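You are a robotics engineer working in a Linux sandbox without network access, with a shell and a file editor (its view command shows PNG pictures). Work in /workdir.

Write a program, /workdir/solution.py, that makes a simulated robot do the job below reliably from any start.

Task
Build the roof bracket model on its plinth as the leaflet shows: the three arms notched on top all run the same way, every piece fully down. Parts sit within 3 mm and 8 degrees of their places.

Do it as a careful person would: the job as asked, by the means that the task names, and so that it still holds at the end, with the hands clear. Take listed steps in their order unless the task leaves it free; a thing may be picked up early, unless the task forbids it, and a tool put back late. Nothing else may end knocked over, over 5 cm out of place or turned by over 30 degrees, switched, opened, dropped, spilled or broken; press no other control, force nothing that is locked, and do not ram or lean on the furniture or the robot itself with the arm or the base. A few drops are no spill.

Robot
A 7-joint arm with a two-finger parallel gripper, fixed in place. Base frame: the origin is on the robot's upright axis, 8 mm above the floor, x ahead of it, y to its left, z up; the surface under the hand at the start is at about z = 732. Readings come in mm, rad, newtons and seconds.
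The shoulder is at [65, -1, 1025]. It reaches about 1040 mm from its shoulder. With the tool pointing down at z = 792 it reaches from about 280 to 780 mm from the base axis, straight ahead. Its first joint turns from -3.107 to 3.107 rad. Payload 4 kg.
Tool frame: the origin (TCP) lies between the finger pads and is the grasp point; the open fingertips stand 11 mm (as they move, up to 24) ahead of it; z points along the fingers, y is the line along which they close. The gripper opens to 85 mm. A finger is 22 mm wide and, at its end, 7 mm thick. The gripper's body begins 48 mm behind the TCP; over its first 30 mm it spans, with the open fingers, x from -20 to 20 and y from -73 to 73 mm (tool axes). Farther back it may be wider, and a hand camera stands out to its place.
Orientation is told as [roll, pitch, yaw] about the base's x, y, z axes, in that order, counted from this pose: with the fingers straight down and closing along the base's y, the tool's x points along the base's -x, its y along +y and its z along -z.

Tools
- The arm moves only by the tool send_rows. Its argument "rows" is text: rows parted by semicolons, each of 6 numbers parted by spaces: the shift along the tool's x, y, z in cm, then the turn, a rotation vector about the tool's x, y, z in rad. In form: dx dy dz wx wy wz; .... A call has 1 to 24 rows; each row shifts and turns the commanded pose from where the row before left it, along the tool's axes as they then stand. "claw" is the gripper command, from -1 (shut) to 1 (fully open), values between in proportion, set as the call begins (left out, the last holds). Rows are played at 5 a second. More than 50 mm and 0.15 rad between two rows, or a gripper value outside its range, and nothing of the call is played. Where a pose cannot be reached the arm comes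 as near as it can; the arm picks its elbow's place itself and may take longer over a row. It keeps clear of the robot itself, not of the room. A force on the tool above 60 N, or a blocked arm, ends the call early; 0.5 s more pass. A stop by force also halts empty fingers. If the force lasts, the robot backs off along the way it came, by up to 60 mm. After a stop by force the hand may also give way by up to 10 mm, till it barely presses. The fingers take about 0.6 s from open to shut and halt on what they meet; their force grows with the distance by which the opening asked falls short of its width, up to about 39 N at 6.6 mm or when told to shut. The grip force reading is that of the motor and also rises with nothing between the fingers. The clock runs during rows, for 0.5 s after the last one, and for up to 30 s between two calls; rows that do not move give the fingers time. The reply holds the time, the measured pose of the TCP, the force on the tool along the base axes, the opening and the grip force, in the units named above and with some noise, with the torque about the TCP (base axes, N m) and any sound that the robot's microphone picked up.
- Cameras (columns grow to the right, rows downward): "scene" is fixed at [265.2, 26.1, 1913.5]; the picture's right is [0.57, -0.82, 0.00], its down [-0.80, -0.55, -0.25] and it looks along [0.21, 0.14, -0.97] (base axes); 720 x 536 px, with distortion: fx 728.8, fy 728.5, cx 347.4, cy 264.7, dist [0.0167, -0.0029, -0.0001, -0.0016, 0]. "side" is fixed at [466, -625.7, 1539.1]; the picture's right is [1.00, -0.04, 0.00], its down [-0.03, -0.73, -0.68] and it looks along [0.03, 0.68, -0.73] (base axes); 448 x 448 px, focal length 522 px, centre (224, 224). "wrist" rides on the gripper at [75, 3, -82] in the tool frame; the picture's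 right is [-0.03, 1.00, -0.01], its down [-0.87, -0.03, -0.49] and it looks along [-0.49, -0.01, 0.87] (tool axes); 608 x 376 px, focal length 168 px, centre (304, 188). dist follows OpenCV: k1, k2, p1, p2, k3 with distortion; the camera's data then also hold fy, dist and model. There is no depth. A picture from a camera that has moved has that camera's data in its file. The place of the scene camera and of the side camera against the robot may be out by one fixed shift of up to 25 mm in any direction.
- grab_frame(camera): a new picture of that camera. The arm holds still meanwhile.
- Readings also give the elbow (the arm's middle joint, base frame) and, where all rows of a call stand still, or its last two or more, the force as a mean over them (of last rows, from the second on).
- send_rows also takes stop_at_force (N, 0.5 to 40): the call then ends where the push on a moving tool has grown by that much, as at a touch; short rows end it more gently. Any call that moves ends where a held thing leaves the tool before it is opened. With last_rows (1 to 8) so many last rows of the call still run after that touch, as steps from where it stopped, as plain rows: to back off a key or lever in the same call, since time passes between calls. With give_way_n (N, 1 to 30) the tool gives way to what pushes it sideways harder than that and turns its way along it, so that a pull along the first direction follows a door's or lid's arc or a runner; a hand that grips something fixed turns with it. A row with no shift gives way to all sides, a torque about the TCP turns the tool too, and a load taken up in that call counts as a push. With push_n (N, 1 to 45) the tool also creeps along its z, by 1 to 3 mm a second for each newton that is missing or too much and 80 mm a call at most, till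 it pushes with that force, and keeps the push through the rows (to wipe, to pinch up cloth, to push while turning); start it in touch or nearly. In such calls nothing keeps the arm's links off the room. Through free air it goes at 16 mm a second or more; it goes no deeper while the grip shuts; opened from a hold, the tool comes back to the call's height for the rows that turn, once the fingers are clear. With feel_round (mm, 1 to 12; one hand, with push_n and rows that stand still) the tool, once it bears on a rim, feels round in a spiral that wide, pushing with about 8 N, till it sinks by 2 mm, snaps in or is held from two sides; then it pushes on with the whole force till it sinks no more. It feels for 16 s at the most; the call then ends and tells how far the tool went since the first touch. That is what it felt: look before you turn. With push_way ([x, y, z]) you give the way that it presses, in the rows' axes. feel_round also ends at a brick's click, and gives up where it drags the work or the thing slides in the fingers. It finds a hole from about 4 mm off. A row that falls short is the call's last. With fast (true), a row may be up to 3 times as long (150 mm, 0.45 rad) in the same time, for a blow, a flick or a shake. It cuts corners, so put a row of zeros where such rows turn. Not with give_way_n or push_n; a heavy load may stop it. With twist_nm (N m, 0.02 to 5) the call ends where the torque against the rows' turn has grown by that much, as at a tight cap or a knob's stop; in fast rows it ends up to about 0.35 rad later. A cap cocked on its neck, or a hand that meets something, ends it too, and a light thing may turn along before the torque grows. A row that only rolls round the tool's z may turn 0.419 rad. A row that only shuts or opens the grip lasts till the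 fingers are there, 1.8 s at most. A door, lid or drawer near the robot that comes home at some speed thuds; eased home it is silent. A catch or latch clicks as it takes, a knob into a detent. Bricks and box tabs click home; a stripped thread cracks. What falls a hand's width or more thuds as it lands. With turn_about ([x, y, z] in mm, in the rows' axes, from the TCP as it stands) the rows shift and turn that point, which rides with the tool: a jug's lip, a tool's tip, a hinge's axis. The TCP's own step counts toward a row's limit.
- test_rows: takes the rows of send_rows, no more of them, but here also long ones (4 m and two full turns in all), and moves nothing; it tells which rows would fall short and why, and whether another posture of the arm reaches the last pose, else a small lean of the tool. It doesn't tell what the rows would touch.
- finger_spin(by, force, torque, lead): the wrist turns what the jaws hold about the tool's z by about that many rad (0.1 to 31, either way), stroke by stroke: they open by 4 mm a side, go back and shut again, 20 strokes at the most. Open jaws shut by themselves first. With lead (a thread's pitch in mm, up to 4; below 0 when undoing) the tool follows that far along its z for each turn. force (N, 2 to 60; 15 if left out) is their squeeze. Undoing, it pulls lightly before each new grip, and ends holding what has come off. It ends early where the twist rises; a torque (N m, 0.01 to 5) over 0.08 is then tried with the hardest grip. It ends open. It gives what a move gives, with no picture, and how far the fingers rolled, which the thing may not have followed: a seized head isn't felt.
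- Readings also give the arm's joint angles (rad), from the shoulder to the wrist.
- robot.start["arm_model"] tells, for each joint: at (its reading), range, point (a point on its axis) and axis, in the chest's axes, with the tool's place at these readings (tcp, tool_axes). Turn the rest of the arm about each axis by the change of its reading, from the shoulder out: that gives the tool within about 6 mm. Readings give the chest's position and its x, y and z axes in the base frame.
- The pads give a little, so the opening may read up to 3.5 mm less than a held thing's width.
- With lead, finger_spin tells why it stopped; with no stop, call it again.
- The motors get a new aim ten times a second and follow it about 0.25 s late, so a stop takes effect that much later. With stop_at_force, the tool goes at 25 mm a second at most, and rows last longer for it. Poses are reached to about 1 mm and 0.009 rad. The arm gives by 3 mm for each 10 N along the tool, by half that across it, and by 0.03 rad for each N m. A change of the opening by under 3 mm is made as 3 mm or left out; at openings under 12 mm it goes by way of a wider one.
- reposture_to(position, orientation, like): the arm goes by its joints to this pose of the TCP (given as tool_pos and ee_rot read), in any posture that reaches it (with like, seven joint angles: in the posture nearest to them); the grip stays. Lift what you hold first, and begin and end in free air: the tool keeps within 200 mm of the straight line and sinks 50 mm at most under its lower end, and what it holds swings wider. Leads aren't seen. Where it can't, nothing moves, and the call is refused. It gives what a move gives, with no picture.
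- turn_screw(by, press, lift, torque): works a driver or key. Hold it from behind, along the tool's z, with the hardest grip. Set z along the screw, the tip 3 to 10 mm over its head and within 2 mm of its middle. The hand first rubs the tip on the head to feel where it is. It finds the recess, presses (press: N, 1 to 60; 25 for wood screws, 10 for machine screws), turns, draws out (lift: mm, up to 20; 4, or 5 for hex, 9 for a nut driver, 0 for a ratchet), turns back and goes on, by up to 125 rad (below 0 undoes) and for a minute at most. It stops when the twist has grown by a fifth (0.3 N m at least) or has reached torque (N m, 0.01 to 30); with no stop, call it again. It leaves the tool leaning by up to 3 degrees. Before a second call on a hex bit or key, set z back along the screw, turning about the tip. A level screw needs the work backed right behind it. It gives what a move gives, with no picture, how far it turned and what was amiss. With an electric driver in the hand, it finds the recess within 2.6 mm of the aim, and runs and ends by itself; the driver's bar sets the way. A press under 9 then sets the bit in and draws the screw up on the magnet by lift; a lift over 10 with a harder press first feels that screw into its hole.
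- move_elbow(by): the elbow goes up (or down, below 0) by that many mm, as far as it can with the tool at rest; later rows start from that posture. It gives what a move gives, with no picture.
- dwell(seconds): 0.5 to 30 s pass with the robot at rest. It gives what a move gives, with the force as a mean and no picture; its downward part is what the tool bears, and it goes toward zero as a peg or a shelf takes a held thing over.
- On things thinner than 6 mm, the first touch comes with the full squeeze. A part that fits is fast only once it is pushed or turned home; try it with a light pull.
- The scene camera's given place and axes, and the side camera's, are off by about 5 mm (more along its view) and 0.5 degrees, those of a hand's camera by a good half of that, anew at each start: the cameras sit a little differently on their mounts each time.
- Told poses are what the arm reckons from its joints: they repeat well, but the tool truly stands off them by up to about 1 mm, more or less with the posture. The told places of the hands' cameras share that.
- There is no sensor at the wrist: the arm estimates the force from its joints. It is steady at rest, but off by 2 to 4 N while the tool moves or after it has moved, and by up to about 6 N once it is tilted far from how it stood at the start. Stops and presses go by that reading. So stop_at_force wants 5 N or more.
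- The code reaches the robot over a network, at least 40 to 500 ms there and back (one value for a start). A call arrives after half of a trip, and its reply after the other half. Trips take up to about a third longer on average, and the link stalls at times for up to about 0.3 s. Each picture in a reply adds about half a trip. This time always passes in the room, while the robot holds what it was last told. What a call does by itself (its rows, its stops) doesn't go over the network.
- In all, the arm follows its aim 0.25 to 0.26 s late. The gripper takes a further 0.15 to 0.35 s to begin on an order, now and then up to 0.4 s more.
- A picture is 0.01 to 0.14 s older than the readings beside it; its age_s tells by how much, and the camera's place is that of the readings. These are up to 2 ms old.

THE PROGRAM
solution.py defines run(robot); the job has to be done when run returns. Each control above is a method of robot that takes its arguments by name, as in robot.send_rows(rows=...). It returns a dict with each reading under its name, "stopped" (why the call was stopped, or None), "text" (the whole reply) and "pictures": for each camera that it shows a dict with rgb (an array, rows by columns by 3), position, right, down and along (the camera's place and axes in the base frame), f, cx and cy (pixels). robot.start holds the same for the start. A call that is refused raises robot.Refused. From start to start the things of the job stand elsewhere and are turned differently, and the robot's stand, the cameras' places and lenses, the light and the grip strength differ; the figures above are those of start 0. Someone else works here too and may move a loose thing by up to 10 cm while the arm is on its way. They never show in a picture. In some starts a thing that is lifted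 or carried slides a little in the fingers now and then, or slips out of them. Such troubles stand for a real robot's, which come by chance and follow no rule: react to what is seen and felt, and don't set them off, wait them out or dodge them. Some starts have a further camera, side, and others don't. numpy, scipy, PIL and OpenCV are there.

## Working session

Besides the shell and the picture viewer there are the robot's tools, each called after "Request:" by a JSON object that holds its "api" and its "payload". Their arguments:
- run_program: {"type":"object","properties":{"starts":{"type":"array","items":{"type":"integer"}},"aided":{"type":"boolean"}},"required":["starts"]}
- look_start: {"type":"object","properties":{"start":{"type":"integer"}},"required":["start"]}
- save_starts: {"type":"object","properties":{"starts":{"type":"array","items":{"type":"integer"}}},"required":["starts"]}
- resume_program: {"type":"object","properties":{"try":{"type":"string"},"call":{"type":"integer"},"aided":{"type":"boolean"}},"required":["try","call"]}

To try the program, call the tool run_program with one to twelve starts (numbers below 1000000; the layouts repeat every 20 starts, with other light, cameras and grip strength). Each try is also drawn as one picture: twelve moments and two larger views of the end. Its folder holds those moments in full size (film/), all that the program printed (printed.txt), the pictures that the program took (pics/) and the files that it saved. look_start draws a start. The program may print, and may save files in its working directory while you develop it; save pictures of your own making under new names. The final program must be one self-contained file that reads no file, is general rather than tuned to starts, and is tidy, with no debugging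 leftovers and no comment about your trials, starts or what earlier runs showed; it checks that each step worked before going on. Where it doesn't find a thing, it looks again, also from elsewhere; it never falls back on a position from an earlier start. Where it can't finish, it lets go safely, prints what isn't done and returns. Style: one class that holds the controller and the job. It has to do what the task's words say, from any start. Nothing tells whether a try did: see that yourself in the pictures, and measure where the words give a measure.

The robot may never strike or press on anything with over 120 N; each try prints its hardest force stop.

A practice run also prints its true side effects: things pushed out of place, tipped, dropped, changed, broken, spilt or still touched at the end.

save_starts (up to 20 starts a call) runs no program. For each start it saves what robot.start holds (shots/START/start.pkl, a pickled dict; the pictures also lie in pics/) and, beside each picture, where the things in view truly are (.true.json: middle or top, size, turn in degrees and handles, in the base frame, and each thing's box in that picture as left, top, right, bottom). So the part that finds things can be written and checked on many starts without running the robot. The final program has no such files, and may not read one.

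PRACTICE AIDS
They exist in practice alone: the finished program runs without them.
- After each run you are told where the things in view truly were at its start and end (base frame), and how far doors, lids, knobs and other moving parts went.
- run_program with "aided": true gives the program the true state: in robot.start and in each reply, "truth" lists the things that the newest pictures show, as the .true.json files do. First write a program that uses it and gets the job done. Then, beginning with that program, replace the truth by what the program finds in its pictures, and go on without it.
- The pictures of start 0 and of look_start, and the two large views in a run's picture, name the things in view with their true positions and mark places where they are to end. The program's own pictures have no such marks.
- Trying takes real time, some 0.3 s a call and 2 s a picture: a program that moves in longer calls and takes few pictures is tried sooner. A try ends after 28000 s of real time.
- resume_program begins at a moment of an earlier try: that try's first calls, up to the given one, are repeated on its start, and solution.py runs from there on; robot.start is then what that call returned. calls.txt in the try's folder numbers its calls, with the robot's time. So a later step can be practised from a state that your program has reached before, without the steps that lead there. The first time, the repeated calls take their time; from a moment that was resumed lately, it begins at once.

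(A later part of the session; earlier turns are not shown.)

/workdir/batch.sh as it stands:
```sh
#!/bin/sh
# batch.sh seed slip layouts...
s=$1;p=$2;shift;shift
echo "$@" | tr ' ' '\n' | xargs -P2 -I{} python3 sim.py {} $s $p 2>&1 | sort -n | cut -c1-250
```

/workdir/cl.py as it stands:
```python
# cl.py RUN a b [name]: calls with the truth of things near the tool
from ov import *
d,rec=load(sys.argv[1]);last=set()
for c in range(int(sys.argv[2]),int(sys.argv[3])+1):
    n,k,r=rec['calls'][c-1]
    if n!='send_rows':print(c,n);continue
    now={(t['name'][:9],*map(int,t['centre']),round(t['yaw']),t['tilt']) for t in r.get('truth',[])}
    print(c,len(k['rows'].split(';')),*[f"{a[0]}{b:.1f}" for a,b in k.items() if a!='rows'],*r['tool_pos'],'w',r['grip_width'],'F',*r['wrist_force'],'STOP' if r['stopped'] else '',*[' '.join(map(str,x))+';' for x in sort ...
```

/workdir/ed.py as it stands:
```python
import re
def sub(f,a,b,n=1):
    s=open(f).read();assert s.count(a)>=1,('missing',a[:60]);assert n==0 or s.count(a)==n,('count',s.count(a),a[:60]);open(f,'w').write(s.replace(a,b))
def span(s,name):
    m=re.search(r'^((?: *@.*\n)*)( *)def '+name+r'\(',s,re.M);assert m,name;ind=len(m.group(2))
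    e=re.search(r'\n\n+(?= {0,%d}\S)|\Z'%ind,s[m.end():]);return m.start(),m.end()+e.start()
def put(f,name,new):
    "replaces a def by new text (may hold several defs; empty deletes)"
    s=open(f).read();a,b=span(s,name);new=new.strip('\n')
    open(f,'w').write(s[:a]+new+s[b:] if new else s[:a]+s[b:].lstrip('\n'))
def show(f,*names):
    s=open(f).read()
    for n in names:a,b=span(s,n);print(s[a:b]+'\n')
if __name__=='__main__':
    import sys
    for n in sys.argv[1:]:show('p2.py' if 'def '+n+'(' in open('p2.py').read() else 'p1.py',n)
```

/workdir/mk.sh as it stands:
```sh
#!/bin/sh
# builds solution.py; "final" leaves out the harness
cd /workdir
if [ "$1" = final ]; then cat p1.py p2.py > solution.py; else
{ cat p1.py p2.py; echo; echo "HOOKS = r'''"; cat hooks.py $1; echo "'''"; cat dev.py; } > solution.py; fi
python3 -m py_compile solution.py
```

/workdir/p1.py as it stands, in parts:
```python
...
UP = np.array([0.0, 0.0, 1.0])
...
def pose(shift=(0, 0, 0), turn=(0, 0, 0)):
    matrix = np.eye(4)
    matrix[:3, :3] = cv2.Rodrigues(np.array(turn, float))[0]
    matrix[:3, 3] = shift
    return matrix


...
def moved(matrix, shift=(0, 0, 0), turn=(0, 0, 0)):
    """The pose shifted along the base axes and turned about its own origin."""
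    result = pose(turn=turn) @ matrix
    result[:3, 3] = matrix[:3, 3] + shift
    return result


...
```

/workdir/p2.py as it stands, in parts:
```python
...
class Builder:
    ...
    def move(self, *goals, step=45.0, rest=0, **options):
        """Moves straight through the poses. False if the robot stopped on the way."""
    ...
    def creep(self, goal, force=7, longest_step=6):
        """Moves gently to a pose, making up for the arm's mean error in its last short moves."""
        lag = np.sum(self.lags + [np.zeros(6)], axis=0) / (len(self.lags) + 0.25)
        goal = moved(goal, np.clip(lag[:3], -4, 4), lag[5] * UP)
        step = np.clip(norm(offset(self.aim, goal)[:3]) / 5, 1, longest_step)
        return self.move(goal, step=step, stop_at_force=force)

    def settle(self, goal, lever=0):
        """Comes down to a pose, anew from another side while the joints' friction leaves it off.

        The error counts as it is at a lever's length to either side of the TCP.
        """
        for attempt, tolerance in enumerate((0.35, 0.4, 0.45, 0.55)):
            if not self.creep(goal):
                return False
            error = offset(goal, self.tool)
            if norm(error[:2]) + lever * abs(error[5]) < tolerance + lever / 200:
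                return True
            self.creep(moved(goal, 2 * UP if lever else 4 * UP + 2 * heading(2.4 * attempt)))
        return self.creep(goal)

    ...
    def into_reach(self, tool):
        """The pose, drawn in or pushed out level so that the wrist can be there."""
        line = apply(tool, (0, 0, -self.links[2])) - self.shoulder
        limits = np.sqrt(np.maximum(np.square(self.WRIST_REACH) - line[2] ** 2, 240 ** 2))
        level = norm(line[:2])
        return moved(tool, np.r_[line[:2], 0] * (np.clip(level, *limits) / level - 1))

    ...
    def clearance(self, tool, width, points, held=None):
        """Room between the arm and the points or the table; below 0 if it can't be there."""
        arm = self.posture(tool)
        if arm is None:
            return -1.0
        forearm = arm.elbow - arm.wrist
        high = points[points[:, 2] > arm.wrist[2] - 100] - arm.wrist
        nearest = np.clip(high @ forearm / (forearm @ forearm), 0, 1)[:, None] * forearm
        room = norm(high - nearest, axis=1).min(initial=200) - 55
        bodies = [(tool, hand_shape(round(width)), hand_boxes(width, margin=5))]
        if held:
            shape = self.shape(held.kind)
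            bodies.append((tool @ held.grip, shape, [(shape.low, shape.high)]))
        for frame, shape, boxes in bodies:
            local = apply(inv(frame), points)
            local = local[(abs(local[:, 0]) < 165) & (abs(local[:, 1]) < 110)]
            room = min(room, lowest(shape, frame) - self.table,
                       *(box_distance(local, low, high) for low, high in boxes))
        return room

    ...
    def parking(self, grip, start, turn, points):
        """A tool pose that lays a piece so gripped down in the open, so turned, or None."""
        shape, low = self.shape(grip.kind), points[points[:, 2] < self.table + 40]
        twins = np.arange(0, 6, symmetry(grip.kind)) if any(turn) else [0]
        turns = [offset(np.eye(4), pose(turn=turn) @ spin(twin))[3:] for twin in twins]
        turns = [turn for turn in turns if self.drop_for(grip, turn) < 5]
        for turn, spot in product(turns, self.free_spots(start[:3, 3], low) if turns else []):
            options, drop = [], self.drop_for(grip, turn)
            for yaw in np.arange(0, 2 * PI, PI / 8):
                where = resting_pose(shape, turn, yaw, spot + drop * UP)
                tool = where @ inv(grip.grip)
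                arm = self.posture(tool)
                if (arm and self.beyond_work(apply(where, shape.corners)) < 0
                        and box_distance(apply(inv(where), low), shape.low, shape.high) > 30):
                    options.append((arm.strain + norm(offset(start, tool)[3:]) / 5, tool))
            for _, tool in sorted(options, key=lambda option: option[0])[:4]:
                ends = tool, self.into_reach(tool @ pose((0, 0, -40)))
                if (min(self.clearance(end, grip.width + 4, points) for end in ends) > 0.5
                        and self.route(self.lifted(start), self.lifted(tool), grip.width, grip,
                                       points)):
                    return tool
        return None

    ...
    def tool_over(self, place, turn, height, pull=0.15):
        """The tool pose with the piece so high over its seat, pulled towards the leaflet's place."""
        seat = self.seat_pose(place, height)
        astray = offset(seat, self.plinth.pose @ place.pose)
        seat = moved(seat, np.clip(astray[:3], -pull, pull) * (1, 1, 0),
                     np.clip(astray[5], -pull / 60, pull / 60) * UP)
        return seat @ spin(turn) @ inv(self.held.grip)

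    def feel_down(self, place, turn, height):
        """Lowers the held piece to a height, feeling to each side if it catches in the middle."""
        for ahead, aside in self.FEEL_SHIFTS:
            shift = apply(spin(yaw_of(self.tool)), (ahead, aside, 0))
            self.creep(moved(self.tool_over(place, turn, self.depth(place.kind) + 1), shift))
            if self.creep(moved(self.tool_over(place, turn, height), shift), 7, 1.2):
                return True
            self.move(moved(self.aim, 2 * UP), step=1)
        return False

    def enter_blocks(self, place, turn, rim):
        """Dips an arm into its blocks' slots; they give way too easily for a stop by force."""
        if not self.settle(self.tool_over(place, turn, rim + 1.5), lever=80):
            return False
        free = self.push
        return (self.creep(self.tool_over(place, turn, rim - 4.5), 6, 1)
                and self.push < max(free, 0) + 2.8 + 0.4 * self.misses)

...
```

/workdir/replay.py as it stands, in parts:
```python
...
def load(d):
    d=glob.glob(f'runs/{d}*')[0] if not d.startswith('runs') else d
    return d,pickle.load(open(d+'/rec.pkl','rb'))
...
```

```bash
cd /workdir && python3 cl.py 024_start21 637 691 "lower short" | cut -c1-200 | awk '/lower short/ || NR%400==0' | head; python3 cl.py 024_start21 684 690 "lower" | cut -c1-260
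```

```text
684 1 c-0.7 312.3 -380.5 788.1 w 20.4 F -1.6 -2.2 2.3 
685 4 312.2 -380.9 802.7 w 20.4 F -2.2 -1.8 -1.3  lower lon 322 -404 779 113 0;
686 4 311.5 -381.2 838.0 w 20.4 F -1.6 -1.5 -0.7  lower lon 321 -405 815 113 0;
687 grab_frame
688 13 527.5 -184.3 971.8 w 20.4 F -0.9 -2.6 0.3  lower lon 552 -179 949 -166 0;
689 grab_frame
690 4 545.4 -113.7 972.7 w 20.4 F -0.7 -2.0 -0.7  lower lon 570 -108 949 -166 0;
```

```bash
cd /workdir && python3 - <<'E'
from replay import *
d,rec=load('024_start21');last=None
for i in range(620,692):
    n,k,r=rec['calls'][i-1]
    t=[(t['yaw'],t['tilt']) for t in r.get('truth') or [] if t['name']=='lower short arm']
    if t and t!=last:print(i,n,t,r.get('tool_pos'),r.get('ee_rot'),r.get('joint angles'),r.get('elbow'),r.get('wrist_force'),rec['calls'][i-2][2].get('tool_pos'),rec['calls'][i-2][2].get('ee_rot'));last=t
E
grep "^\[6[3-7][0-9]" runs/024_start21/log.txt | cut -c1-150
```

```text
620 send_rows [(14.0, 0)] [565.8, -89.2, 918.5] [0.002, 0.0, 1.822] [-0.045, 0.595, 0.215, 1.464, -0.133, 1.098, -1.035] [296.8, -16.0, 1371.9] [-0.3, -1.0, 1.4] [565.8, -89.2, 918.6] [0.002, 0.0, 1.822]
671 send_rows [(21.0, 4)] [346.2, -360.9, 782.2] [1.021, 0.054, 2.047] [-0.15, 1.196, 0.513, 1.388, 0.365, 1.258, -0.841] [447.1, -64.9, 1176.1] [-0.9, -1.5, 0.2] [324.5, -372.7, 779.3] [1.025, 0.052, 2.047]
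672 send_rows [(22.0, 4)] [346.5, -360.9, 782.0] [1.021, 0.054, 2.047] [-0.15, 1.196, 0.513, 1.388, 0.365, 1.258, -0.841] [447.1, -64.9, 1176.1] [-0.8, -1.4, 0.2] [346.2, -360.9, 782.2] [1.021, 0.054, 2.047]
673 send_rows [(22.0, 9)] [365.1, -350.0, 794.1] [1.022, 0.052, 2.049] [-0.131, 1.189, 0.508, 1.337, 0.353, 1.326, -0.831] [447.1, -57.0, 1179.1] [-0.2, -1.1, 1.1] [346.5, -360.9, 782.0] [1.021, 0.054, 2.047]
674 send_rows [(20.0, 0)] [364.2, -350.1, 829.8] [1.021, 0.052, 2.047] [-0.124, 1.121, 0.522, 1.354, 0.368, 1.36, -0.798] [437.0, -52.9, 1205.0] [-0.3, -1.6, 0.2] [365.1, -350.0, 794.1] [1.022, 0.052, 2.049]
[634 1032s]  held [-0.47 -0.13 0.17 | 0.00 0.13 -0.15] T[lower long  [-0.1, -0.9, 0.2] y0.1 t0]
[634 1032s] picked w 20.4 exp 20.14 grip [-0.38 -0.13 0.52 | 0.00 0.01 -0.15] q3 0.2
[634 1032s] put_on list1
[634 1032s]  line_up list1
[636 1036s]   DROP lower long [-124.83 -165.46 127.38 | -10.83 -16.06 140.83]
[637 1038s]   SOUND heard: thud
[637 1038s]   !! line_up the lower long slipped out of the fingers
[637 1038s]  !! put_on the lower long slipped out of the fingers
[637 1038s] check_model
[637 1038s]  look_at [ 578.6 -137.2  894.6] 220 list0
[639 1040s]  look_at [ 578.6 -137.2  894.6] 220 list1
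[641 1043s]  look_at [ 578.6 -137.2  894.6] 220 list2
[643 1048s] search
[643 1048s]  look_at [ 515.2 -346.5  767.7] 190 list0
[645 1054s]  look_at [ 515.2 -346.5  767.7] 190 list1
[647 1056s]  look_at [ 515.2 -346.5  767.7] 190 list2
[649 1059s] shift_piece lower long(503.5,-327.2,757.7 y-55.3 t90.0)
[649 1059s]  pick lower long(503.5,-327.2,757.7 y-55.3 t90.0) lower long(506.8,-356.8,783.3 y-55.3 t180.0)
[652 1072s]  not picked
[652 1072s] shift_piece upper long(504.3,-328.8,757.8 y-55.3 t90.0)
[652 1072s]  pick upper long(504.3,-328.8,757.8 y-55.3 t90.0) upper long(477.8,-315.3,783.3 y-55.3 t180.0)
[655 1079s]  not picked
[655 1079s] shift_piece lower long(504.1,-328.4,757.9 y-55.3 t90.0)
[655 1079s]  pick lower long(504.1,-328.4,757.9 y-55.3 t90.0) lower long(476.6,-313.4,784.3 y-55.3 t173.6)
[666 1096s]   held [-0.20 -0.20 -0.25 | -0.01 0.14 0.81] T[lower long  [-0.6, 0.7, 0.3] y-0.3 t90]
[666 1096s]  picked w 28.8 exp 28.2 grip [0.15 -0.67 -0.25 | -0.01 0.14 0.83] q3 0.12
[666 1096s]  set_down
[669 1109s]   STOP stopped in row 14: the force on the tool changed by as much as was ask [324.7, -372.5, 778.5] [-0.8, -1.1, 1.5]
[674 1116s]   look_at [ 312.6 -408.4  771.8]
[676 1120s] pick lower long(322.2,-404.7,747.7 y112.7 t0.0) lower long(312.1,-380.5,787.4 y-67.3 t180.0)
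```

```bash
cd /workdir && cat > _e.py <<'E'
from ed import *
sub('p2.py','min(initial=200) - 55','min(initial=200) - 72')
sub('p2.py','''                ends = tool, self.into_reach(tool @ pose((0, 0, -40)))
''','''                backs = [tool, moved(tool, -30 * tool[:3, 2] * (1, 1, 0) + 3 * UP)]
                ends = [tool] + [self.into_reach(back @ pose((0, 0, -30))) for back in backs]
''')
E
python3 _e.py; grep -v "look_at\|fallen.*None\|check_model\|held \[\|bearers\|line_up\|put_on\|settled\|SOUND\|at release\|inspected\|home True\|picked w\|shift_piece\|entered\|!! set_down\| sup \| cal " runs/024_start22/log.txt | sed 's/ [a-z ]*([^)]*)$//; s/stopped in row.*as was aske\?//' | cut -c1-135 | awk -F'[][ ]' '$2<661'
```

```text
[0 0s] survey
[37 52s] pick column(374.4,339.5,736.2 y79.4 t0.0)
[48 81s]  STOP stopped in row 4: the held thing left the tool; the commanded pose is  [374.7, 340.3, 831.8] [0.0, -0.4, -3.2]
[48 81s]  !! pick the column slipped out of the fingers
[54 91s] search
[62 104s] pick column(376.9,342.4,736.2 y87.7 t0.0)
[75 124s]   DROP column [36.24 204.63 57.86 | -0.24 18.50 36.78]
[82 134s] search
[90 147s]  pick column(386.1,204.8,759.0 y-41.9 t90.0)
[101 166s]  set_down
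[103 170s]   DROP column [91.92 273.11 85.03 | 54.49 -99.91 -46.35]
[114 185s] search
[155 262s]  pick lower long(452.7,530.2,736.5 y9.7 t0.0)
[165 285s]   STOP stopped in row 4: the held thing left the tool; the commanded pose is  [479.2, 535.2, 826.4] [-0.8, -0.4, -1.3]
[165 285s]   !! pick the lower long slipped out of the fingers
[171 297s] search
[192 345s]  pick upper long(486.9,300.4,736.7 y21.5 t0.1)
[203 366s]  set_down
[206 374s]   STOP  [543.3, 346.2, 777.2] [0.5, -0.4, -0.5]
[211 380s]  pick column(444.9,317.8,759.0 y-87.4 t90.0)
[223 402s]  set_down
[227 417s]   STOP  [410.6, 336.3, 774.6] [-1.4, -2.6, 0.5]
[232 425s]  pick lower long(457.3,550.5,746.5 y-173.9 t90.0)
[240 437s]  not picked
[240 437s]  pick lower long(524.9,600.9,746.5 y-173.0 t90.0)
[252 458s]  set_down
[253 460s]   STOP stopped in row 4: the held thing left the tool; the commanded pose is  [509.2, 584.4, 884.0] [-1.3, -2.4, -1.1]
[263 478s] search
[269 490s]  pick lower long(505.3,608.2,746.5 y175.0 t90.0)
[283 516s]  set_down
[286 528s]   STOP  [609.9, 146.2, 767.9] [0.3, 0.4, 1.9]
[293 538s] pick column(417.6,319.8,736.2 y-8.6 t0.0)
[316 570s]  STOP  [472.1, 34.2, 822.9] [-0.8, -1.8, -2.1]
[316 570s]  CATCH  column
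[316 570s]  home False column push -2.1
[329 585s]  STOP  [472.0, 34.1, 823.0] [0.6, 0.4, -4.1]
[332 589s]  STOP  [472.3, 34.5, 823.4] [-0.2, 0.7, -2.0]
[336 596s]  STOP  [471.4, 33.8, 815.2] [1.0, 2.0, -0.5]
[336 596s]  CATCH CATCH  column
[340 599s] pick cap(705.6,96.1,736.2 y40.7 t0.1)
[353 617s]   DROP cap [248.40 -42.09 113.54 | 18.85 -32.65 5.88]
[360 627s] pick cap(706.2,128.4,736.2 y10.7 t0.0)
[373 646s]   DROP cap [244.10 -34.48 83.83 | -20.90 9.21 -7.35]
[380 657s] pick cap(701.8,111.1,736.2 y8.4 t0.0)
[402 689s]  STOP  [469.9, 32.3, 863.6] [0.8, 1.1, 0.3]
[405 693s]  STOP  [470.0, 32.3, 863.8] [1.4, 1.9, 0.0]
[409 700s]  STOP  [469.0, 32.1, 855.3] [2.2, 2.0, 0.3]
[409 700s]  CATCH CATCH  cap
[413 703s] pick lower short(620.0,271.8,736.4 y15.1 t0.1)
[426 721s]   DROP lower short [212.09 105.03 141.33 | -16.60 8.84 -22.36]
[433 733s] search
[439 743s]  fallen lower short [589.2, 236.9, 756.25] ('lower short(614.5,205.6,751.8 y135.2 t35.4)', np.float64(0.75), 'T[lower short 
[439 743s]  pick lower short(614.5,205.6,751.8 y135.2 t35.4)
[450 766s]   SLID [-0.86 -0.40 1.69 | 0.01 1.51 0.06] T[lower short [0.2, 0.2, 1.2] y0.5 t26]
[450 766s]  set_down
[453 774s]   STOP  [588.9, 228.9, 775.1] [-0.2, -1.0, 0.6]
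[458 779s] pick lower short(611.4,237.5,736.4 y-157.5 t0.0)
[471 798s]   SLID [1.39 -0.02 -2.24 | 0.01 -3.77 -0.16] T[lower short [0.0, 0.2, 1.6] y0.2 t4]
[487 814s] pick upper short(531.2,-448.5,736.2 y94.8 t0.0)
[501 839s]   DROP upper short [-11.05 36.80 176.95 | -17.28 -16.58 105.56]
[510 850s] search
[516 864s]  fallen upper short [417.1, 73.1, 756.25] ('upper short(366.5,140.5,753.3 y-13.6 t178.0)', np.float64(0.59), 'T[upper short 
[516 864s]  pick upper short(366.5,140.5,753.3 y-13.6 t178.0)
[524 877s]  not picked
[530 887s]  pick upper short(370.7,153.5,746.5 y-13.4 t90.0)
[541 904s]  set_down
[544 915s]   STOP  [439.1, 334.6, 766.8] [-0.3, -2.1, -1.3]
[551 925s] search
[559 936s] pick upper short(429.5,305.0,736.2 y43.5 t0.0)
[586 975s] pick block(485.0,-120.0,736.2 y65.7 t0.0)
[613 1009s] pick block(700.8,-23.3,736.3 y149.8 t0.0)
[647 1054s] pick block(327.5,255.4,736.2 y2.8 t0.0)
[660 1072s]   DROP block [-19.73 227.14 150.80 | 8.77 26.89 -45.16]
```

```bash
cd /workdir && grep " cal 1[0-9]" runs/024_start*/log.txt | cut -c6-17,28-200; awk -F'[][ ]' '($2>=300 && $2<=340)||($2>=390 && $2<=413)' runs/024_start22/log.txt | grep "held\|bearers\|release\|inspected\|SLID" | cut -c1-150
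```

```text
024_start20/7 62s]  cal 15 (479.9,166.9,732.4 y24.1 t0.0) scale 0.94 fix [-0.07 0.76 6.33 | 0.05 0.13 0.38] T[stone plint [-1.1, -0.1, -0.3] y0.1 t0]
024_start21/1 60s]  cal 15 (578.3,-136.9,747.7 y14.0 t0.0) scale 1.01 fix [2.28 3.85 -3.99 | 0.12 -0.03 0.18] T[stone plint [-0.7, 0.1, 0.3] y-0.0 t0]
024_start22/7 52s]  cal 15 (474.1,35.3,736.2 y27.5 t0.0) scale 1.03 fix [-2.19 -0.79 -2.01 | -0.05 -0.07 -0.07] T[stone plint [0.1, -0.7, 0.4] y-0.5 t0]
024_start33/6 57s]  cal 15 (592.7,23.0,744.7 y82.8 t0.0) scale 1.02 fix [2.91 0.73 -1.25 | -0.08 0.36 -0.08] T[stone plint [-0.3, -0.0, -0.4] y-0.2 t0]
[304 555s]  held [-0.62 0.20 0.33 | -0.18 0.25 1.07] T[model colum [0.5, -0.1, 0.1] y1.5 t0]
[306 558s]   held [0.04 0.06 0.01 | 0.02 -0.05 -0.16] T[model colum [0.1, -0.4, 0.6] y1.2 t0]
[308 559s]   held [0.04 0.03 -0.00 | 0.01 -0.03 -0.09] T[model colum [-0.4, -0.5, 0.2] y1.6 t0]
[308 559s]   bearers [0.09 -0.07 0.07 | -0.00 0.00 0.11]
[312 564s]   held [0.02 -0.03 0.00 | -0.01 -0.01 0.06] T[model colum [-0.6, -0.5, -0.2] y1.6 t0]
[312 564s]   bearers [-0.31 0.08 -0.24 | -0.00 0.00 0.08]
[320 574s]   held [-0.02 0.03 -0.00 | 0.01 0.01 -0.06] T[model colum [-0.2, 0.2, 0.1] y1.7 t0]
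[322 576s]   held [-0.04 0.00 0.00 | 0.01 0.04 -0.04] T[model colum [0.1, -0.2, 0.7] y1.6 t0]
[322 576s]   bearers [-0.13 -0.16 0.06 | -0.00 0.00 0.00]
[326 581s]   held [0.03 -0.00 0.01 | 0.01 0.04 -0.04] T[model colum [0.2, -0.5, 0.3] y1.6 t0]
[326 581s]   bearers [-0.11 0.05 -0.16 | -0.00 0.00 -0.07]
[336 596s]  at release [-0.45 0.28 33.68 | 0.02 0.12 0.11] T[model colum [-0.7, 0.1, 0.7] y0.7 t0]
[340 599s]  inspected [-0.13 -0.07 0.22 | -0.00 -0.00 -1.36] nominal z 33.05 T[model colum [-0.3, -0.1, 0.3] y-0.8 t0]
[391 675s]  held [0.10 0.28 0.19 | 0.01 0.03 0.09] T[large cap b [0.1, -0.4, 1.3] y-0.2 t0]
[393 679s]   held [-0.16 0.03 -0.11 | -0.00 -0.06 -0.05] T[large cap b [-0.5, -0.3, 1.3] y-0.5 t0]
[395 680s]   held [-0.16 0.03 -0.11 | -0.00 0.02 -0.04] T[large cap b [-0.3, -0.5, 0.4] y-0.5 t0]
[395 680s]   bearers [0.21 0.04 0.56 | -0.00 -0.00 0.16]
[399 685s]   held [-0.08 -0.01 -0.06 | -0.00 0.00 -0.00] T[large cap b [0.0, -0.5, 0.2] y-0.4 t0]
[399 685s]   bearers [0.02 -0.01 0.26 | -0.00 0.00 0.13]
[409 700s]  at release [-0.43 0.03 90.94 | 0.12 -0.29 0.01] T[large cap b [-0.7, -0.2, 1.3] y-0.4 t0]
[413 703s]  inspected [-0.24 -0.61 0.17 | -0.00 -0.00 0.11] nominal z 89.84 T[large cap b [-0.1, -0.6, 0.4] y-0.3 t0]
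```

```bash
cd /workdir && grep -h "entered\|EARS" runs/02[234]*/log.txt | sed 's/.*\(entered\|EARS\).*push \([^ ]*\) \[[^ ]* [^ ]* \([^ ]*\) .*/\3:\2/' | sort -n | tr '\n' ' '; python3 cl.py 024_start22 313 316; python3 cl.py 024_start22 327 336
```

```text
-7.05:0.2 -2.38:5.1 -1.48:2.3 -1.32:1.8 -0.74:2.4 -0.70:-0.4 -0.67:-0.4 -0.56:-1.6 -0.48:-0.1 -0.41:-1.2 -0.22:0.5 -0.20:1.8 -0.17:0.9 -0.10:0.7 -0.07:-3.0 -0.03:0.0 0.07:-0.7 0.07:-1.0 0.08:-0.5 0.09:1.3 0.14:-1.8 0.16:0.0 0.17:-0.6 0.21:0.3 0.24:0.0 0.27:-1.8 0.27:0.5 0.28:-0.8 0.30:0.3 0.31:-0.9 0.31:0.1 0.32:0.9 0.33:-1.2 0.33:-1.9 0.35:-1.1 0.36:-1.9 0.37:-1.4 0.40:0.3 0.45:-0.8 0.47:-0.7 0.50:-1.2 0.52:0.3 0.53:-0.8 0.57:0.7 0.58:0.9 0.65:-0.5 0.68:-0.8 0.73:0.6 0.82:0.7 1.08:1.2 313 4 s7.0 471.8 33.6 828.5 w 45.4 F -0.9 -2.8 -1.3 
314 3 s7.0 472.3 33.1 826.9 w 45.4 F -0.4 -2.5 -1.2  model col 475 35 814 26 0;
315 6 s7.0 472.1 34.3 823.6 w 45.4 F -2.1 -2.1 4.0  model col 475 36 811 26 0;
316 11 s7.0 472.1 34.2 822.9 w 45.4 F -0.8 -1.8 -2.1 STOP model col 475 36 810 26 0;
327 4 s7.0 471.8 33.7 827.3 w 45.4 F -0.6 -1.1 -2.9 
328 2 s7.0 471.9 33.4 825.8 w 45.4 F -1.1 -0.3 -3.1  model col 474 35 813 26 0;
329 6 s7.0 472.0 34.1 823.0 w 45.4 F 0.6 0.4 -4.1 STOP model col 474 35 810 27 1;
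330 3 472.4 32.9 825.9 w 45.4 F 0.4 0.4 -4.6  model col 475 34 813 27 0;
331 1 s7.0 472.1 34.4 825.7 w 45.4 F 0.1 0.9 -3.6  model col 475 36 813 26 0;
332 6 s7.0 472.3 34.5 823.4 w 45.4 F -0.2 0.7 -2.0 STOP model col 475 36 810 26 0;
333 3 472.5 34.3 826.0 w 45.4 F 0.2 0.1 -2.0  model col 475 35 813 26 0;
334 2 s7.0 471.2 33.0 825.8 w 45.4 F -0.2 -0.2 -2.2  model col 474 34 813 26 1;
335 6 s7.0 471.4 33.6 820.9 w 45.4 F 1.0 2.7 -1.7  model col 474 35 808 27 0;
336 11 s7.0 471.4 33.8 815.2 w 45.4 F 1.0 2.0 -0.5 STOP model col 474 35 802 27 0;
```

```bash
cd /workdir && cat > _e.py <<'E'
from ed import *
sub('p2.py','''    def settle(self, goal, lever=0):''','''    def sink(self, goal, force):
        """Creeps down to a pose. False if something held the tool up."""
        if self.creep(goal, force, 1) and self.tool[2, 3] < goal[2, 3] + 1.3:
            return True
        self.lags = []
        return False

    def settle(self, goal, lever=0):''')
sub('p2.py','''            if self.creep(moved(self.tool_over(place, turn, height), shift), 7, 1.2):
                return True
            self.move(moved(self.aim, 2 * UP), step=1)''','''            if self.sink(moved(self.tool_over(place, turn, height), shift), 7):
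                return True
            self.move(moved(self.tool, 2 * UP), step=1)''')
sub('p2.py','''        return (self.creep(self.tool_over(place, turn, rim - 4.5), 6, 1)
''','''        return (self.sink(self.tool_over(place, turn, rim - 4.5), 6)
''')
E
python3 _e.py; ./mk.sh && ./batch.sh 3 0.15 6 9; python3 score.py s03
```

```text
6 3 built 16 calls 628 slip block 0.0@158 slip block 3.1@369 slip block 0.0@408 slip block 1.6@450 slip block 0.0@491
9 3 built 16 calls 507 slip short 0.0@125
s03_start6 t873 c628 n16 OK  xy 0.1(block) z 0.1 yaw 1.3(block) tilt 0 top 0.0/-0.0 | not picked2 shift_piece 5 slips5 
s03_start9 t690 c507 n16 OK  xy 0.1(block) z 0.1 yaw 1.1(block) tilt 0 top 0.1/-0.0 | shift_piece 1 slips1 
```

Request:
{"api": "run_program", "payload": {"starts": [23,24,25,26,27,28,29,30], "aided": true}}

```text
start 23: the program ran to its end; ended at 712 s after 516 calls; force stops 0; side effects: none; picture: runs/025_start23/film.png
truly, at the start (base frame, mm): stone plinth middle [541.0, 26.0, 772.0], turned -165.0 degrees; model column middle [526.0, 170.0, 784.0], turned 37.0 degrees; large cap block middle [691.0, 15.0, 766.0], turned -131.0 degrees; lower short arm middle [681.0, 197.0, 768.0], turned -85.0 degrees; upper short arm middle [661.0, -133.0, 768.0], turned 168.0 degrees; small bearing block middle [344.0, 329.0, 761.0], turned -125.0 degrees; small bearing block middle [325.0, 463.0, 761.0], turned 1.0 degrees; small bearing block middle [586.0, 198.0, 761.0], turned 36.0 degrees; small bearing block middle [421.0, 231.0, 761.0], turned -39.0 degrees; lower long arm middle [545.0, 376.0, 768.0], turned -97.0 degrees; upper long arm middle [637.0, -414.0, 768.0], turned -59.0 degrees; small bearing block middle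 [581.0, -167.0, 761.0], turned -114.0 degrees; small bearing block middle [662.0, -238.0, 761.0], turned -98.0 degrees; small bearing block middle [540.0, -238.0, 761.0], turned 153.0 degrees; small bearing block middle [400.0, -239.0, 761.0], turned -11.0 degrees; lower roof beam middle [367.0, 0.0, 764.0], turned 101.0 degrees
truly, at the end (base frame, mm): stone plinth middle [541.0, 26.0, 772.0], turned -165.0 degrees; model column middle [542.0, 25.0, 819.0], turned 15.0 degrees; large cap block middle [542.0, 26.0, 860.0], turned -76.0 degrees; lower short arm middle [542.0, 26.0, 883.0], turned -166.0 degrees; upper short arm middle [542.0, 27.0, 883.0], turned 104.0 degrees; small bearing block middle [563.0, -57.0, 950.0], turned 104.0 degrees; small bearing block middle [520.0, 110.0, 950.0], turned -75.0 degrees; small bearing block middle [592.0, 39.0, 906.0], turned 15.0 degrees; small bearing block middle [555.0, -23.0, 906.0], turned -75.0 degrees; lower long arm middle [542.0, 26.0, 927.0], turned -166.0 degrees; upper long arm middle [542.0, 26.0, 927.0], turned -76.0 degrees; small bearing block middle [492.0, 13.0, 906.0], turned -165.0 degrees; small bearing block middle [625.0, 47.0, 950.0], turned 15.0 degrees; small bearing block middle [529.0, 77.0, 906.0], turned 105.0 degrees; small bearing block middle [459.0, 5.0, 950.0], turned 15.0 degrees; lower roof beam middle [542.0, 26.0, 967.0], turned -165.0 degrees
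The model is built.

start 24: the program ran to its end; ended at 770 s after 538 calls; force stops 0; side effects: none; picture: runs/025_start24/film.png
truly, at the start (base frame, mm): stone plinth middle [419.0, 259.0, 758.0], turned -61.0 degrees; model column middle [200.0, 459.0, 769.0], turned 125.0 degrees; large cap block middle [191.0, 625.0, 754.0], turned 98.0 degrees; lower short arm middle [262.0, 302.0, 755.0], turned 37.0 degrees; upper short arm middle [311.0, 139.0, 755.0], turned 94.0 degrees; small bearing block middle [89.0, 413.0, 749.0], turned 126.0 degrees; small bearing block middle [356.0, 540.0, 749.0], turned -61.0 degrees; small bearing block middle [150.0, 325.0, 749.0], turned -86.0 degrees; small bearing block middle [460.0, 3.0, 749.0], turned 127.0 degrees; lower long arm middle [504.0, 102.0, 755.0], turned 151.0 degrees; upper long arm middle [630.0, -300.0, 755.0], turned -59.0 degrees; small bearing block middle [627.0, 174.0, 749.0], turned 121.0 degrees; small bearing block middle [652.0, 34.0, 749.0], turned 116.0 degrees; small bearing block middle [566.0, 194.0, 749.0], turned 174.0 degrees; small bearing block middle [704.0, -41.0, 749.0], turned -66.0 degrees; lower roof beam middle [317.0, 456.0, 752.0], turned -56.0 degrees
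truly, at the end (base frame, mm): stone plinth middle [419.0, 259.0, 758.0], turned -61.0 degrees; model column middle [419.0, 260.0, 800.0], turned 29.0 degrees; large cap block middle [419.0, 260.0, 836.0], turned 29.0 degrees; lower short arm middle [420.0, 260.0, 856.0], turned 29.0 degrees; upper short arm middle [420.0, 259.0, 856.0], turned 119.0 degrees; small bearing block middle [383.0, 325.0, 916.0], turned 119.0 degrees; small bearing block middle [486.0, 296.0, 916.0], turned -151.0 degrees; small bearing block middle [442.0, 220.0, 877.0], turned -61.0 degrees; small bearing block middle [398.0, 299.0, 877.0], turned -61.0 degrees; lower long arm middle [420.0, 259.0, 895.0], turned -151.0 degrees; upper long arm middle [420.0, 259.0, 895.0], turned 119.0 degrees; small bearing block middle [380.0, 237.0, 877.0], turned -151.0 degrees; small bearing block middle [354.0, 223.0, 916.0], turned -151.0 degrees; small bearing block middle [459.0, 282.0, 877.0], turned -151.0 degrees; small bearing block middle [456.0, 193.0, 916.0], turned -61.0 degrees; lower roof beam middle [419.0, 259.0, 931.0], turned -151.0 degrees
The model is built.

start 25: the program ran to its end; ended at 762 s after 537 calls; force stops 0; side effects: none; picture: runs/025_start25/film.png
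truly, at the start (base frame, mm): stone plinth middle [325.0, 445.0, 763.0], turned -40.0 degrees; model column middle [171.0, 544.0, 774.0], turned 149.0 degrees; large cap block middle [232.0, 617.0, 758.0], turned -90.0 degrees; lower short arm middle [107.0, 577.0, 759.0], turned 86.0 degrees; upper short arm middle [364.0, 332.0, 759.0], turned 49.0 degrees; small bearing block middle [683.0, 387.0, 753.0], turned -41.0 degrees; small bearing block middle [115.0, 367.0, 753.0], turned 81.0 degrees; small bearing block middle [534.0, 297.0, 753.0], turned 50.0 degrees; small bearing block middle [20.0, 645.0, 753.0], turned -135.0 degrees; lower long arm middle [421.0, 531.0, 759.0], turned -54.0 degrees; upper long arm middle [-80.0, 532.0, 759.0], turned -58.0 degrees; small bearing block middle [124.0, 797.0, 753.0], turned -36.0 degrees; small bearing block middle [326.0, 191.0, 753.0], turned 19.0 degrees; small bearing block middle [646.0, 181.0, 753.0], turned 17.0 degrees; small bearing block middle [424.0, 309.0, 753.0], turned -141.0 degrees; lower roof beam middle [216.0, 692.0, 756.0], turned -24.0 degrees
truly, at the end (base frame, mm): stone plinth middle [325.0, 445.0, 763.0], turned -40.0 degrees; model column middle [325.0, 445.0, 806.0], turned 140.0 degrees; large cap block middle [325.0, 445.0, 844.0], turned -130.0 degrees; lower short arm middle [325.0, 445.0, 866.0], turned 50.0 degrees; upper short arm middle [325.0, 444.0, 866.0], turned 140.0 degrees; small bearing block middle [376.0, 506.0, 928.0], turned 50.0 degrees; small bearing block middle [295.0, 408.0, 887.0], turned 51.0 degrees; small bearing block middle [362.0, 414.0, 887.0], turned 141.0 degrees; small bearing block middle [275.0, 383.0, 928.0], turned -129.0 degrees;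 lower long arm middle [325.0, 445.0, 907.0], turned 51.0 degrees; upper long arm middle [325.0, 444.0, 907.0], turned -39.0 degrees; small bearing block middle [263.0, 495.0, 928.0], turned -40.0 degrees; small bearing block middle [288.0, 475.0, 887.0], turned 141.0 degrees; small bearing block middle [386.0, 393.0, 928.0], turned -40.0 degrees; small bearing block middle [356.0, 482.0, 887.0], turned -130.0 degrees; lower roof beam middle [325.0, 444.0, 944.0], turned 50.0 degrees
The model is built.

start 26: the program ran to its end; ended at 1092 s after 596 calls; force stops 0; side effects: none; picture: runs/025_start26/film.png
truly, at the start (base frame, mm): stone plinth middle [420.0, 359.0, 771.0], turned 27.0 degrees; model column middle [450.0, 251.0, 782.0], turned -19.0 degrees; large cap block middle [841.0, -9.0, 766.0], turned -131.0 degrees; lower short arm middle [373.0, 168.0, 767.0], turned 12.0 degrees; upper short arm middle [335.0, 495.0, 767.0], turned -5.0 degrees; small bearing block middle [341.0, 647.0, 760.0], turned -17.0 degrees; small bearing block middle [223.0, 302.0, 760.0], turned 59.0 degrees; small bearing block middle [533.0, 461.0, 760.0], turned 166.0 degrees; small bearing block middle [221.0, 653.0, 760.0], turned -166.0 degrees; lower long arm middle [564.0, 189.0, 767.0], turned -146.0 degrees; upper long arm middle [717.0, 158.0, 767.0], turned -145.0 degrees; small bearing block middle [457.0, 44.0, 760.0], turned 156.0 degrees; small bearing block middle [821.0, -85.0, 760.0], turned 69.0 degrees; small bearing block middle [708.0, 246.0, 760.0], turned -69.0 degrees; small bearing block middle [557.0, 357.0, 760.0], turned -123.0 degrees; lower roof beam middle [104.0, 474.0, 764.0], turned 146.0 degrees
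truly, at the end (base frame, mm): stone plinth middle [420.0, 359.0, 771.0], turned 27.0 degrees; model column middle [420.0, 359.0, 815.0], turned -62.0 degrees; large cap block middle [420.0, 359.0, 855.0], turned -63.0 degrees; lower short arm middle [420.0, 359.0, 877.0], turned 27.0 degrees; upper short arm middle [420.0, 359.0, 877.0], turned 117.0 degrees; small bearing block middle [443.0, 316.0, 899.0], turned 117.0 degrees; small bearing block middle [398.0, 403.0, 899.0], turned 117.0 degrees; small bearing block middle [376.0, 337.0, 899.0], turned 28.0 degrees; small bearing block middle [382.0, 433.0, 940.0], turned -63.0 degrees; lower long arm middle [420.0, 360.0, 918.0], turned -152.0 degrees; upper long arm middle [420.0, 360.0, 918.0], turned -63.0 degrees; small bearing block middle [348.0, 323.0, 940.0], turned -153.0 degrees; small bearing block middle [458.0, 288.0, 940.0], turned -63.0 degrees; small bearing block middle [493.0, 398.0, 940.0], turned -153.0 degrees; small bearing block middle [463.0, 382.0, 899.0], turned -152.0 degrees; lower roof beam middle [420.0, 360.0, 957.0], turned 27.0 degrees
Setback: the block slipped out of the fingers.
The model is built.

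start 27: the program ran to its end; ended at 1052 s after 638 calls; force stops 0; side effects: none; picture: runs/025_start27/film.png
truly, at the start (base frame, mm): stone plinth middle [591.0, 250.0, 763.0], turned -45.0 degrees; model column middle [303.0, 164.0, 775.0], turned -143.0 degrees; large cap block middle [803.0, -42.0, 758.0], turned -82.0 degrees; lower short arm middle [704.0, 83.0, 759.0], turned -50.0 degrees; upper short arm middle [271.0, 606.0, 759.0], turned -19.0 degrees; small bearing block middle [461.0, 211.0, 753.0], turned 158.0 degrees; small bearing block middle [433.0, 367.0, 753.0], turned 40.0 degrees; small bearing block middle [190.0, 313.0, 753.0], turned -19.0 degrees; small bearing block middle [635.0, 514.0, 753.0], turned 106.0 degrees; lower long arm middle [631.0, -33.0, 759.0], turned -179.0 degrees; upper long arm middle [542.0, 93.0, 759.0], turned -6.0 degrees; small bearing block middle [566.0, -221.0, 753.0], turned -37.0 degrees; small bearing block middle [518.0, 386.0, 753.0], turned 99.0 degrees; small bearing block middle [750.0, -229.0, 753.0], turned -142.0 degrees; small bearing block middle [747.0, 119.0, 753.0], turned 30.0 degrees; lower roof beam middle [308.0, 310.0, 756.0], turned 111.0 degrees
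truly, at the end (base frame, mm): stone plinth middle [591.0, 250.0, 763.0], turned -45.0 degrees; model column middle [590.0, 250.0, 809.0], turned -135.0 degrees; large cap block middle [590.0, 250.0, 850.0], turned -45.0 degrees; lower short arm middle [591.0, 251.0, 873.0], turned 45.0 degrees; upper short arm middle [591.0, 250.0, 873.0], turned -45.0 degrees; small bearing block middle [627.0, 286.0, 896.0], turned 45.0 degrees; small bearing block middle [627.0, 214.0, 896.0], turned -45.0 degrees; small bearing block middle [652.0, 190.0, 939.0], turned -45.0 degrees; small bearing block middle [531.0, 190.0, 939.0], turned 45.0 degrees; lower long arm middle [592.0, 250.0, 916.0], turned -135.0 degrees; upper long arm middle [592.0, 250.0, 916.0], turned -45.0 degrees; small bearing block middle [532.0, 310.0, 939.0], turned -45.0 degrees; small bearing block middle [555.0, 215.0, 896.0], turned 45.0 degrees; small bearing block middle [651.0, 310.0, 939.0], turned -135.0 degrees; small bearing block middle [555.0, 287.0, 896.0], turned -45.0 degrees; lower roof beam middle [591.0, 250.0, 956.0], turned 45.0 degrees
Setback: the block slipped out of the fingers.
Setback: the upper beam slipped out of the fingers.
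The model is built.

start 28: the program ran to its end; ended at 727 s after 537 calls; force stops 0; side effects: none; picture: runs/025_start28/film.png
truly, at the start (base frame, mm): stone plinth middle [382.0, 365.0, 760.0], turned -68.0 degrees; model column middle [315.0, 188.0, 771.0], turned -177.0 degrees; large cap block middle [385.0, 213.0, 756.0], turned 26.0 degrees; lower short arm middle [508.0, 461.0, 757.0], turned -78.0 degrees; upper short arm middle [634.0, 78.0, 757.0], turned 139.0 degrees; small bearing block middle [172.0, 502.0, 751.0], turned 165.0 degrees; small bearing block middle [476.0, 575.0, 751.0], turned 105.0 degrees; small bearing block middle [99.0, 645.0, 751.0], turned 165.0 degrees; small bearing block middle [356.0, 600.0, 751.0], turned 118.0 degrees; lower long arm middle [417.0, 36.0, 757.0], turned -46.0 degrees; upper long arm middle [137.0, 722.0, 757.0], turned -79.0 degrees; small bearing block middle [518.0, -4.0, 751.0], turned -82.0 degrees; small bearing block middle [612.0, 325.0, 751.0], turned -168.0 degrees; small bearing block middle [517.0, 242.0, 751.0], turned -44.0 degrees; small bearing block middle [467.0, 280.0, 751.0], turned -95.0 degrees; lower roof beam middle [800.0, 164.0, 754.0], turned 91.0 degrees
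truly, at the end (base frame, mm): stone plinth middle [382.0, 365.0, 760.0], turned -68.0 degrees; model column middle [381.0, 365.0, 801.0], turned -157.0 degrees; large cap block middle [381.0, 365.0, 837.0], turned 23.0 degrees; lower short arm middle [382.0, 365.0, 858.0], turned -157.0 degrees; upper short arm middle [382.0, 364.0, 858.0], turned -67.0 degrees; small bearing block middle [312.0, 336.0, 916.0], turned 22.0 degrees; small bearing block middle [365.0, 406.0, 878.0], turned 112.0 degrees; small bearing block middle [410.0, 295.0, 916.0], turned 112.0 degrees; small bearing block middle [451.0, 393.0, 916.0], turned 22.0 degrees; lower long arm middle [382.0, 364.0, 896.0], turned 23.0 degrees; upper long arm middle [382.0, 364.0, 896.0], turned -67.0 degrees; small bearing block middle [353.0, 434.0, 916.0], turned 112.0 degrees; small bearing block middle [399.0, 323.0, 878.0], turned -68.0 degrees; small bearing block middle [340.0, 348.0, 878.0], turned 23.0 degrees; small bearing block middle [423.0, 382.0, 878.0], turned 23.0 degrees; lower roof beam middle [381.0, 364.0, 931.0], turned 22.0 degrees
The model is built.

start 29: the program ran to its end; ended at 741 s after 508 calls; force stops 0; side effects: none; picture: runs/025_start29/film.png
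truly, at the start (base frame, mm): stone plinth middle [429.0, -96.0, 754.0], turned 152.0 degrees; model column middle [568.0, 12.0, 765.0], turned -116.0 degrees; large cap block middle [364.0, -540.0, 749.0], turned 55.0 degrees; lower short arm middle [644.0, -30.0, 750.0], turned 63.0 degrees; upper short arm middle [506.0, 105.0, 750.0], turned 3.0 degrees; small bearing block middle [406.0, 237.0, 744.0], turned 179.0 degrees; small bearing block middle [324.0, 70.0, 744.0], turned -29.0 degrees; small bearing block middle [474.0, 397.0, 744.0], turned 0.0 degrees; small bearing block middle [394.0, 421.0, 744.0], turned 143.0 degrees; lower long arm middle [543.0, 498.0, 750.0], turned -90.0 degrees; upper long arm middle [497.0, -259.0, 750.0], turned -11.0 degrees; small bearing block middle [388.0, -313.0, 744.0], turned -153.0 degrees; small bearing block middle [328.0, -258.0, 744.0], turned 127.0 degrees; small bearing block middle [556.0, -71.0, 744.0], turned 5.0 degrees; small bearing block middle [580.0, -155.0, 744.0], turned 21.0 degrees; lower roof beam middle [677.0, 438.0, 747.0], turned -44.0 degrees
truly, at the end (base frame, mm): stone plinth middle [429.0, -96.0, 754.0], turned 152.0 degrees; model column middle [430.0, -96.0, 796.0], turned -119.0 degrees; large cap block middle [429.0, -95.0, 834.0], turned 62.0 degrees; lower short arm middle [429.0, -94.0, 855.0], turned 62.0 degrees; upper short arm middle [429.0, -95.0, 855.0], turned -28.0 degrees; small bearing block middle [360.0, -58.0, 917.0], turned 153.0 degrees; small bearing block middle [407.0, -136.0, 877.0], turned 62.0 degrees; small bearing block middle [466.0, -25.0, 917.0], turned 62.0 degrees; small bearing block middle [391.0, -163.0, 917.0], turned -119.0 degrees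; lower long arm middle [429.0, -94.0, 896.0], turned -118.0 degrees; upper long arm middle [429.0, -95.0, 896.0], turned -28.0 degrees; small bearing block middle [498.0, -132.0, 917.0], turned 151.0 degrees; small bearing block middle [451.0, -53.0, 877.0], turned -118.0 degrees; small bearing block middle [470.0, -117.0, 877.0], turned -28.0 degrees; small bearing block middle [388.0, -72.0, 877.0], turned -28.0 degrees; lower roof beam middle [428.0, -95.0, 932.0], turned 62.0 degrees
The model is built.

start 30: the program ran to its end; ended at 815 s after 586 calls; force stops 0; side effects: none; picture: runs/025_start30/film.png
truly, at the start (base frame, mm): stone plinth middle [364.0, 399.0, 758.0], turned -129.0 degrees; model column middle [345.0, 201.0, 770.0], turned -53.0 degrees; large cap block middle [633.0, 308.0, 753.0], turned 26.0 degrees; lower short arm middle [576.0, 163.0, 754.0], turned 98.0 degrees; upper short arm middle [708.0, 364.0, 754.0], turned 122.0 degrees; small bearing block middle [209.0, 293.0, 748.0], turned -3.0 degrees; small bearing block middle [367.0, 657.0, 748.0], turned 51.0 degrees; small bearing block middle [137.0, 574.0, 748.0], turned 144.0 degrees; small bearing block middle [351.0, 588.0, 748.0], turned -179.0 degrees; lower long arm middle [7.0, 535.0, 754.0], turned 58.0 degrees; upper long arm middle [87.0, 448.0, 754.0], turned -114.0 degrees; small bearing block middle [820.0, 71.0, 748.0], turned 152.0 degrees; small bearing block middle [770.0, 88.0, 748.0], turned 77.0 degrees; small bearing block middle [696.0, 150.0, 748.0], turned 32.0 degrees; small bearing block middle [477.0, 39.0, 748.0], turned -148.0 degrees; lower roof beam middle [230.0, 446.0, 751.0], turned 52.0 degrees
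truly, at the end (base frame, mm): stone plinth middle [364.0, 399.0, 758.0], turned -129.0 degrees; model column middle [364.0, 399.0, 804.0], turned -39.0 degrees; large cap block middle [365.0, 399.0, 844.0], turned 51.0 degrees; lower short arm middle [365.0, 399.0, 866.0], turned 51.0 degrees; upper short arm middle [365.0, 399.0, 866.0], turned -39.0 degrees; small bearing block middle [397.0, 438.0, 889.0], turned 51.0 degrees; small bearing block middle [326.0, 430.0, 889.0], turned 141.0 degrees; small bearing block middle [403.0, 367.0, 889.0], turned -39.0 degrees; small bearing block middle [334.0, 360.0, 889.0], turned -129.0 degrees; lower long arm middle [365.0, 398.0, 909.0], turned 51.0 degrees; upper long arm middle [365.0, 398.0, 909.0], turned -39.0 degrees; small bearing block middle [431.0, 346.0, 932.0], turned 141.0 degrees; small bearing block middle [300.0, 451.0, 932.0], turned 141.0 degrees; small bearing block middle [313.0, 333.0, 932.0], turned 51.0 degrees; small bearing block middle [417.0, 463.0, 932.0], turned -128.0 degrees; lower roof beam middle [365.0, 398.0, 948.0], turned -129.0 degrees
The model is built.
```

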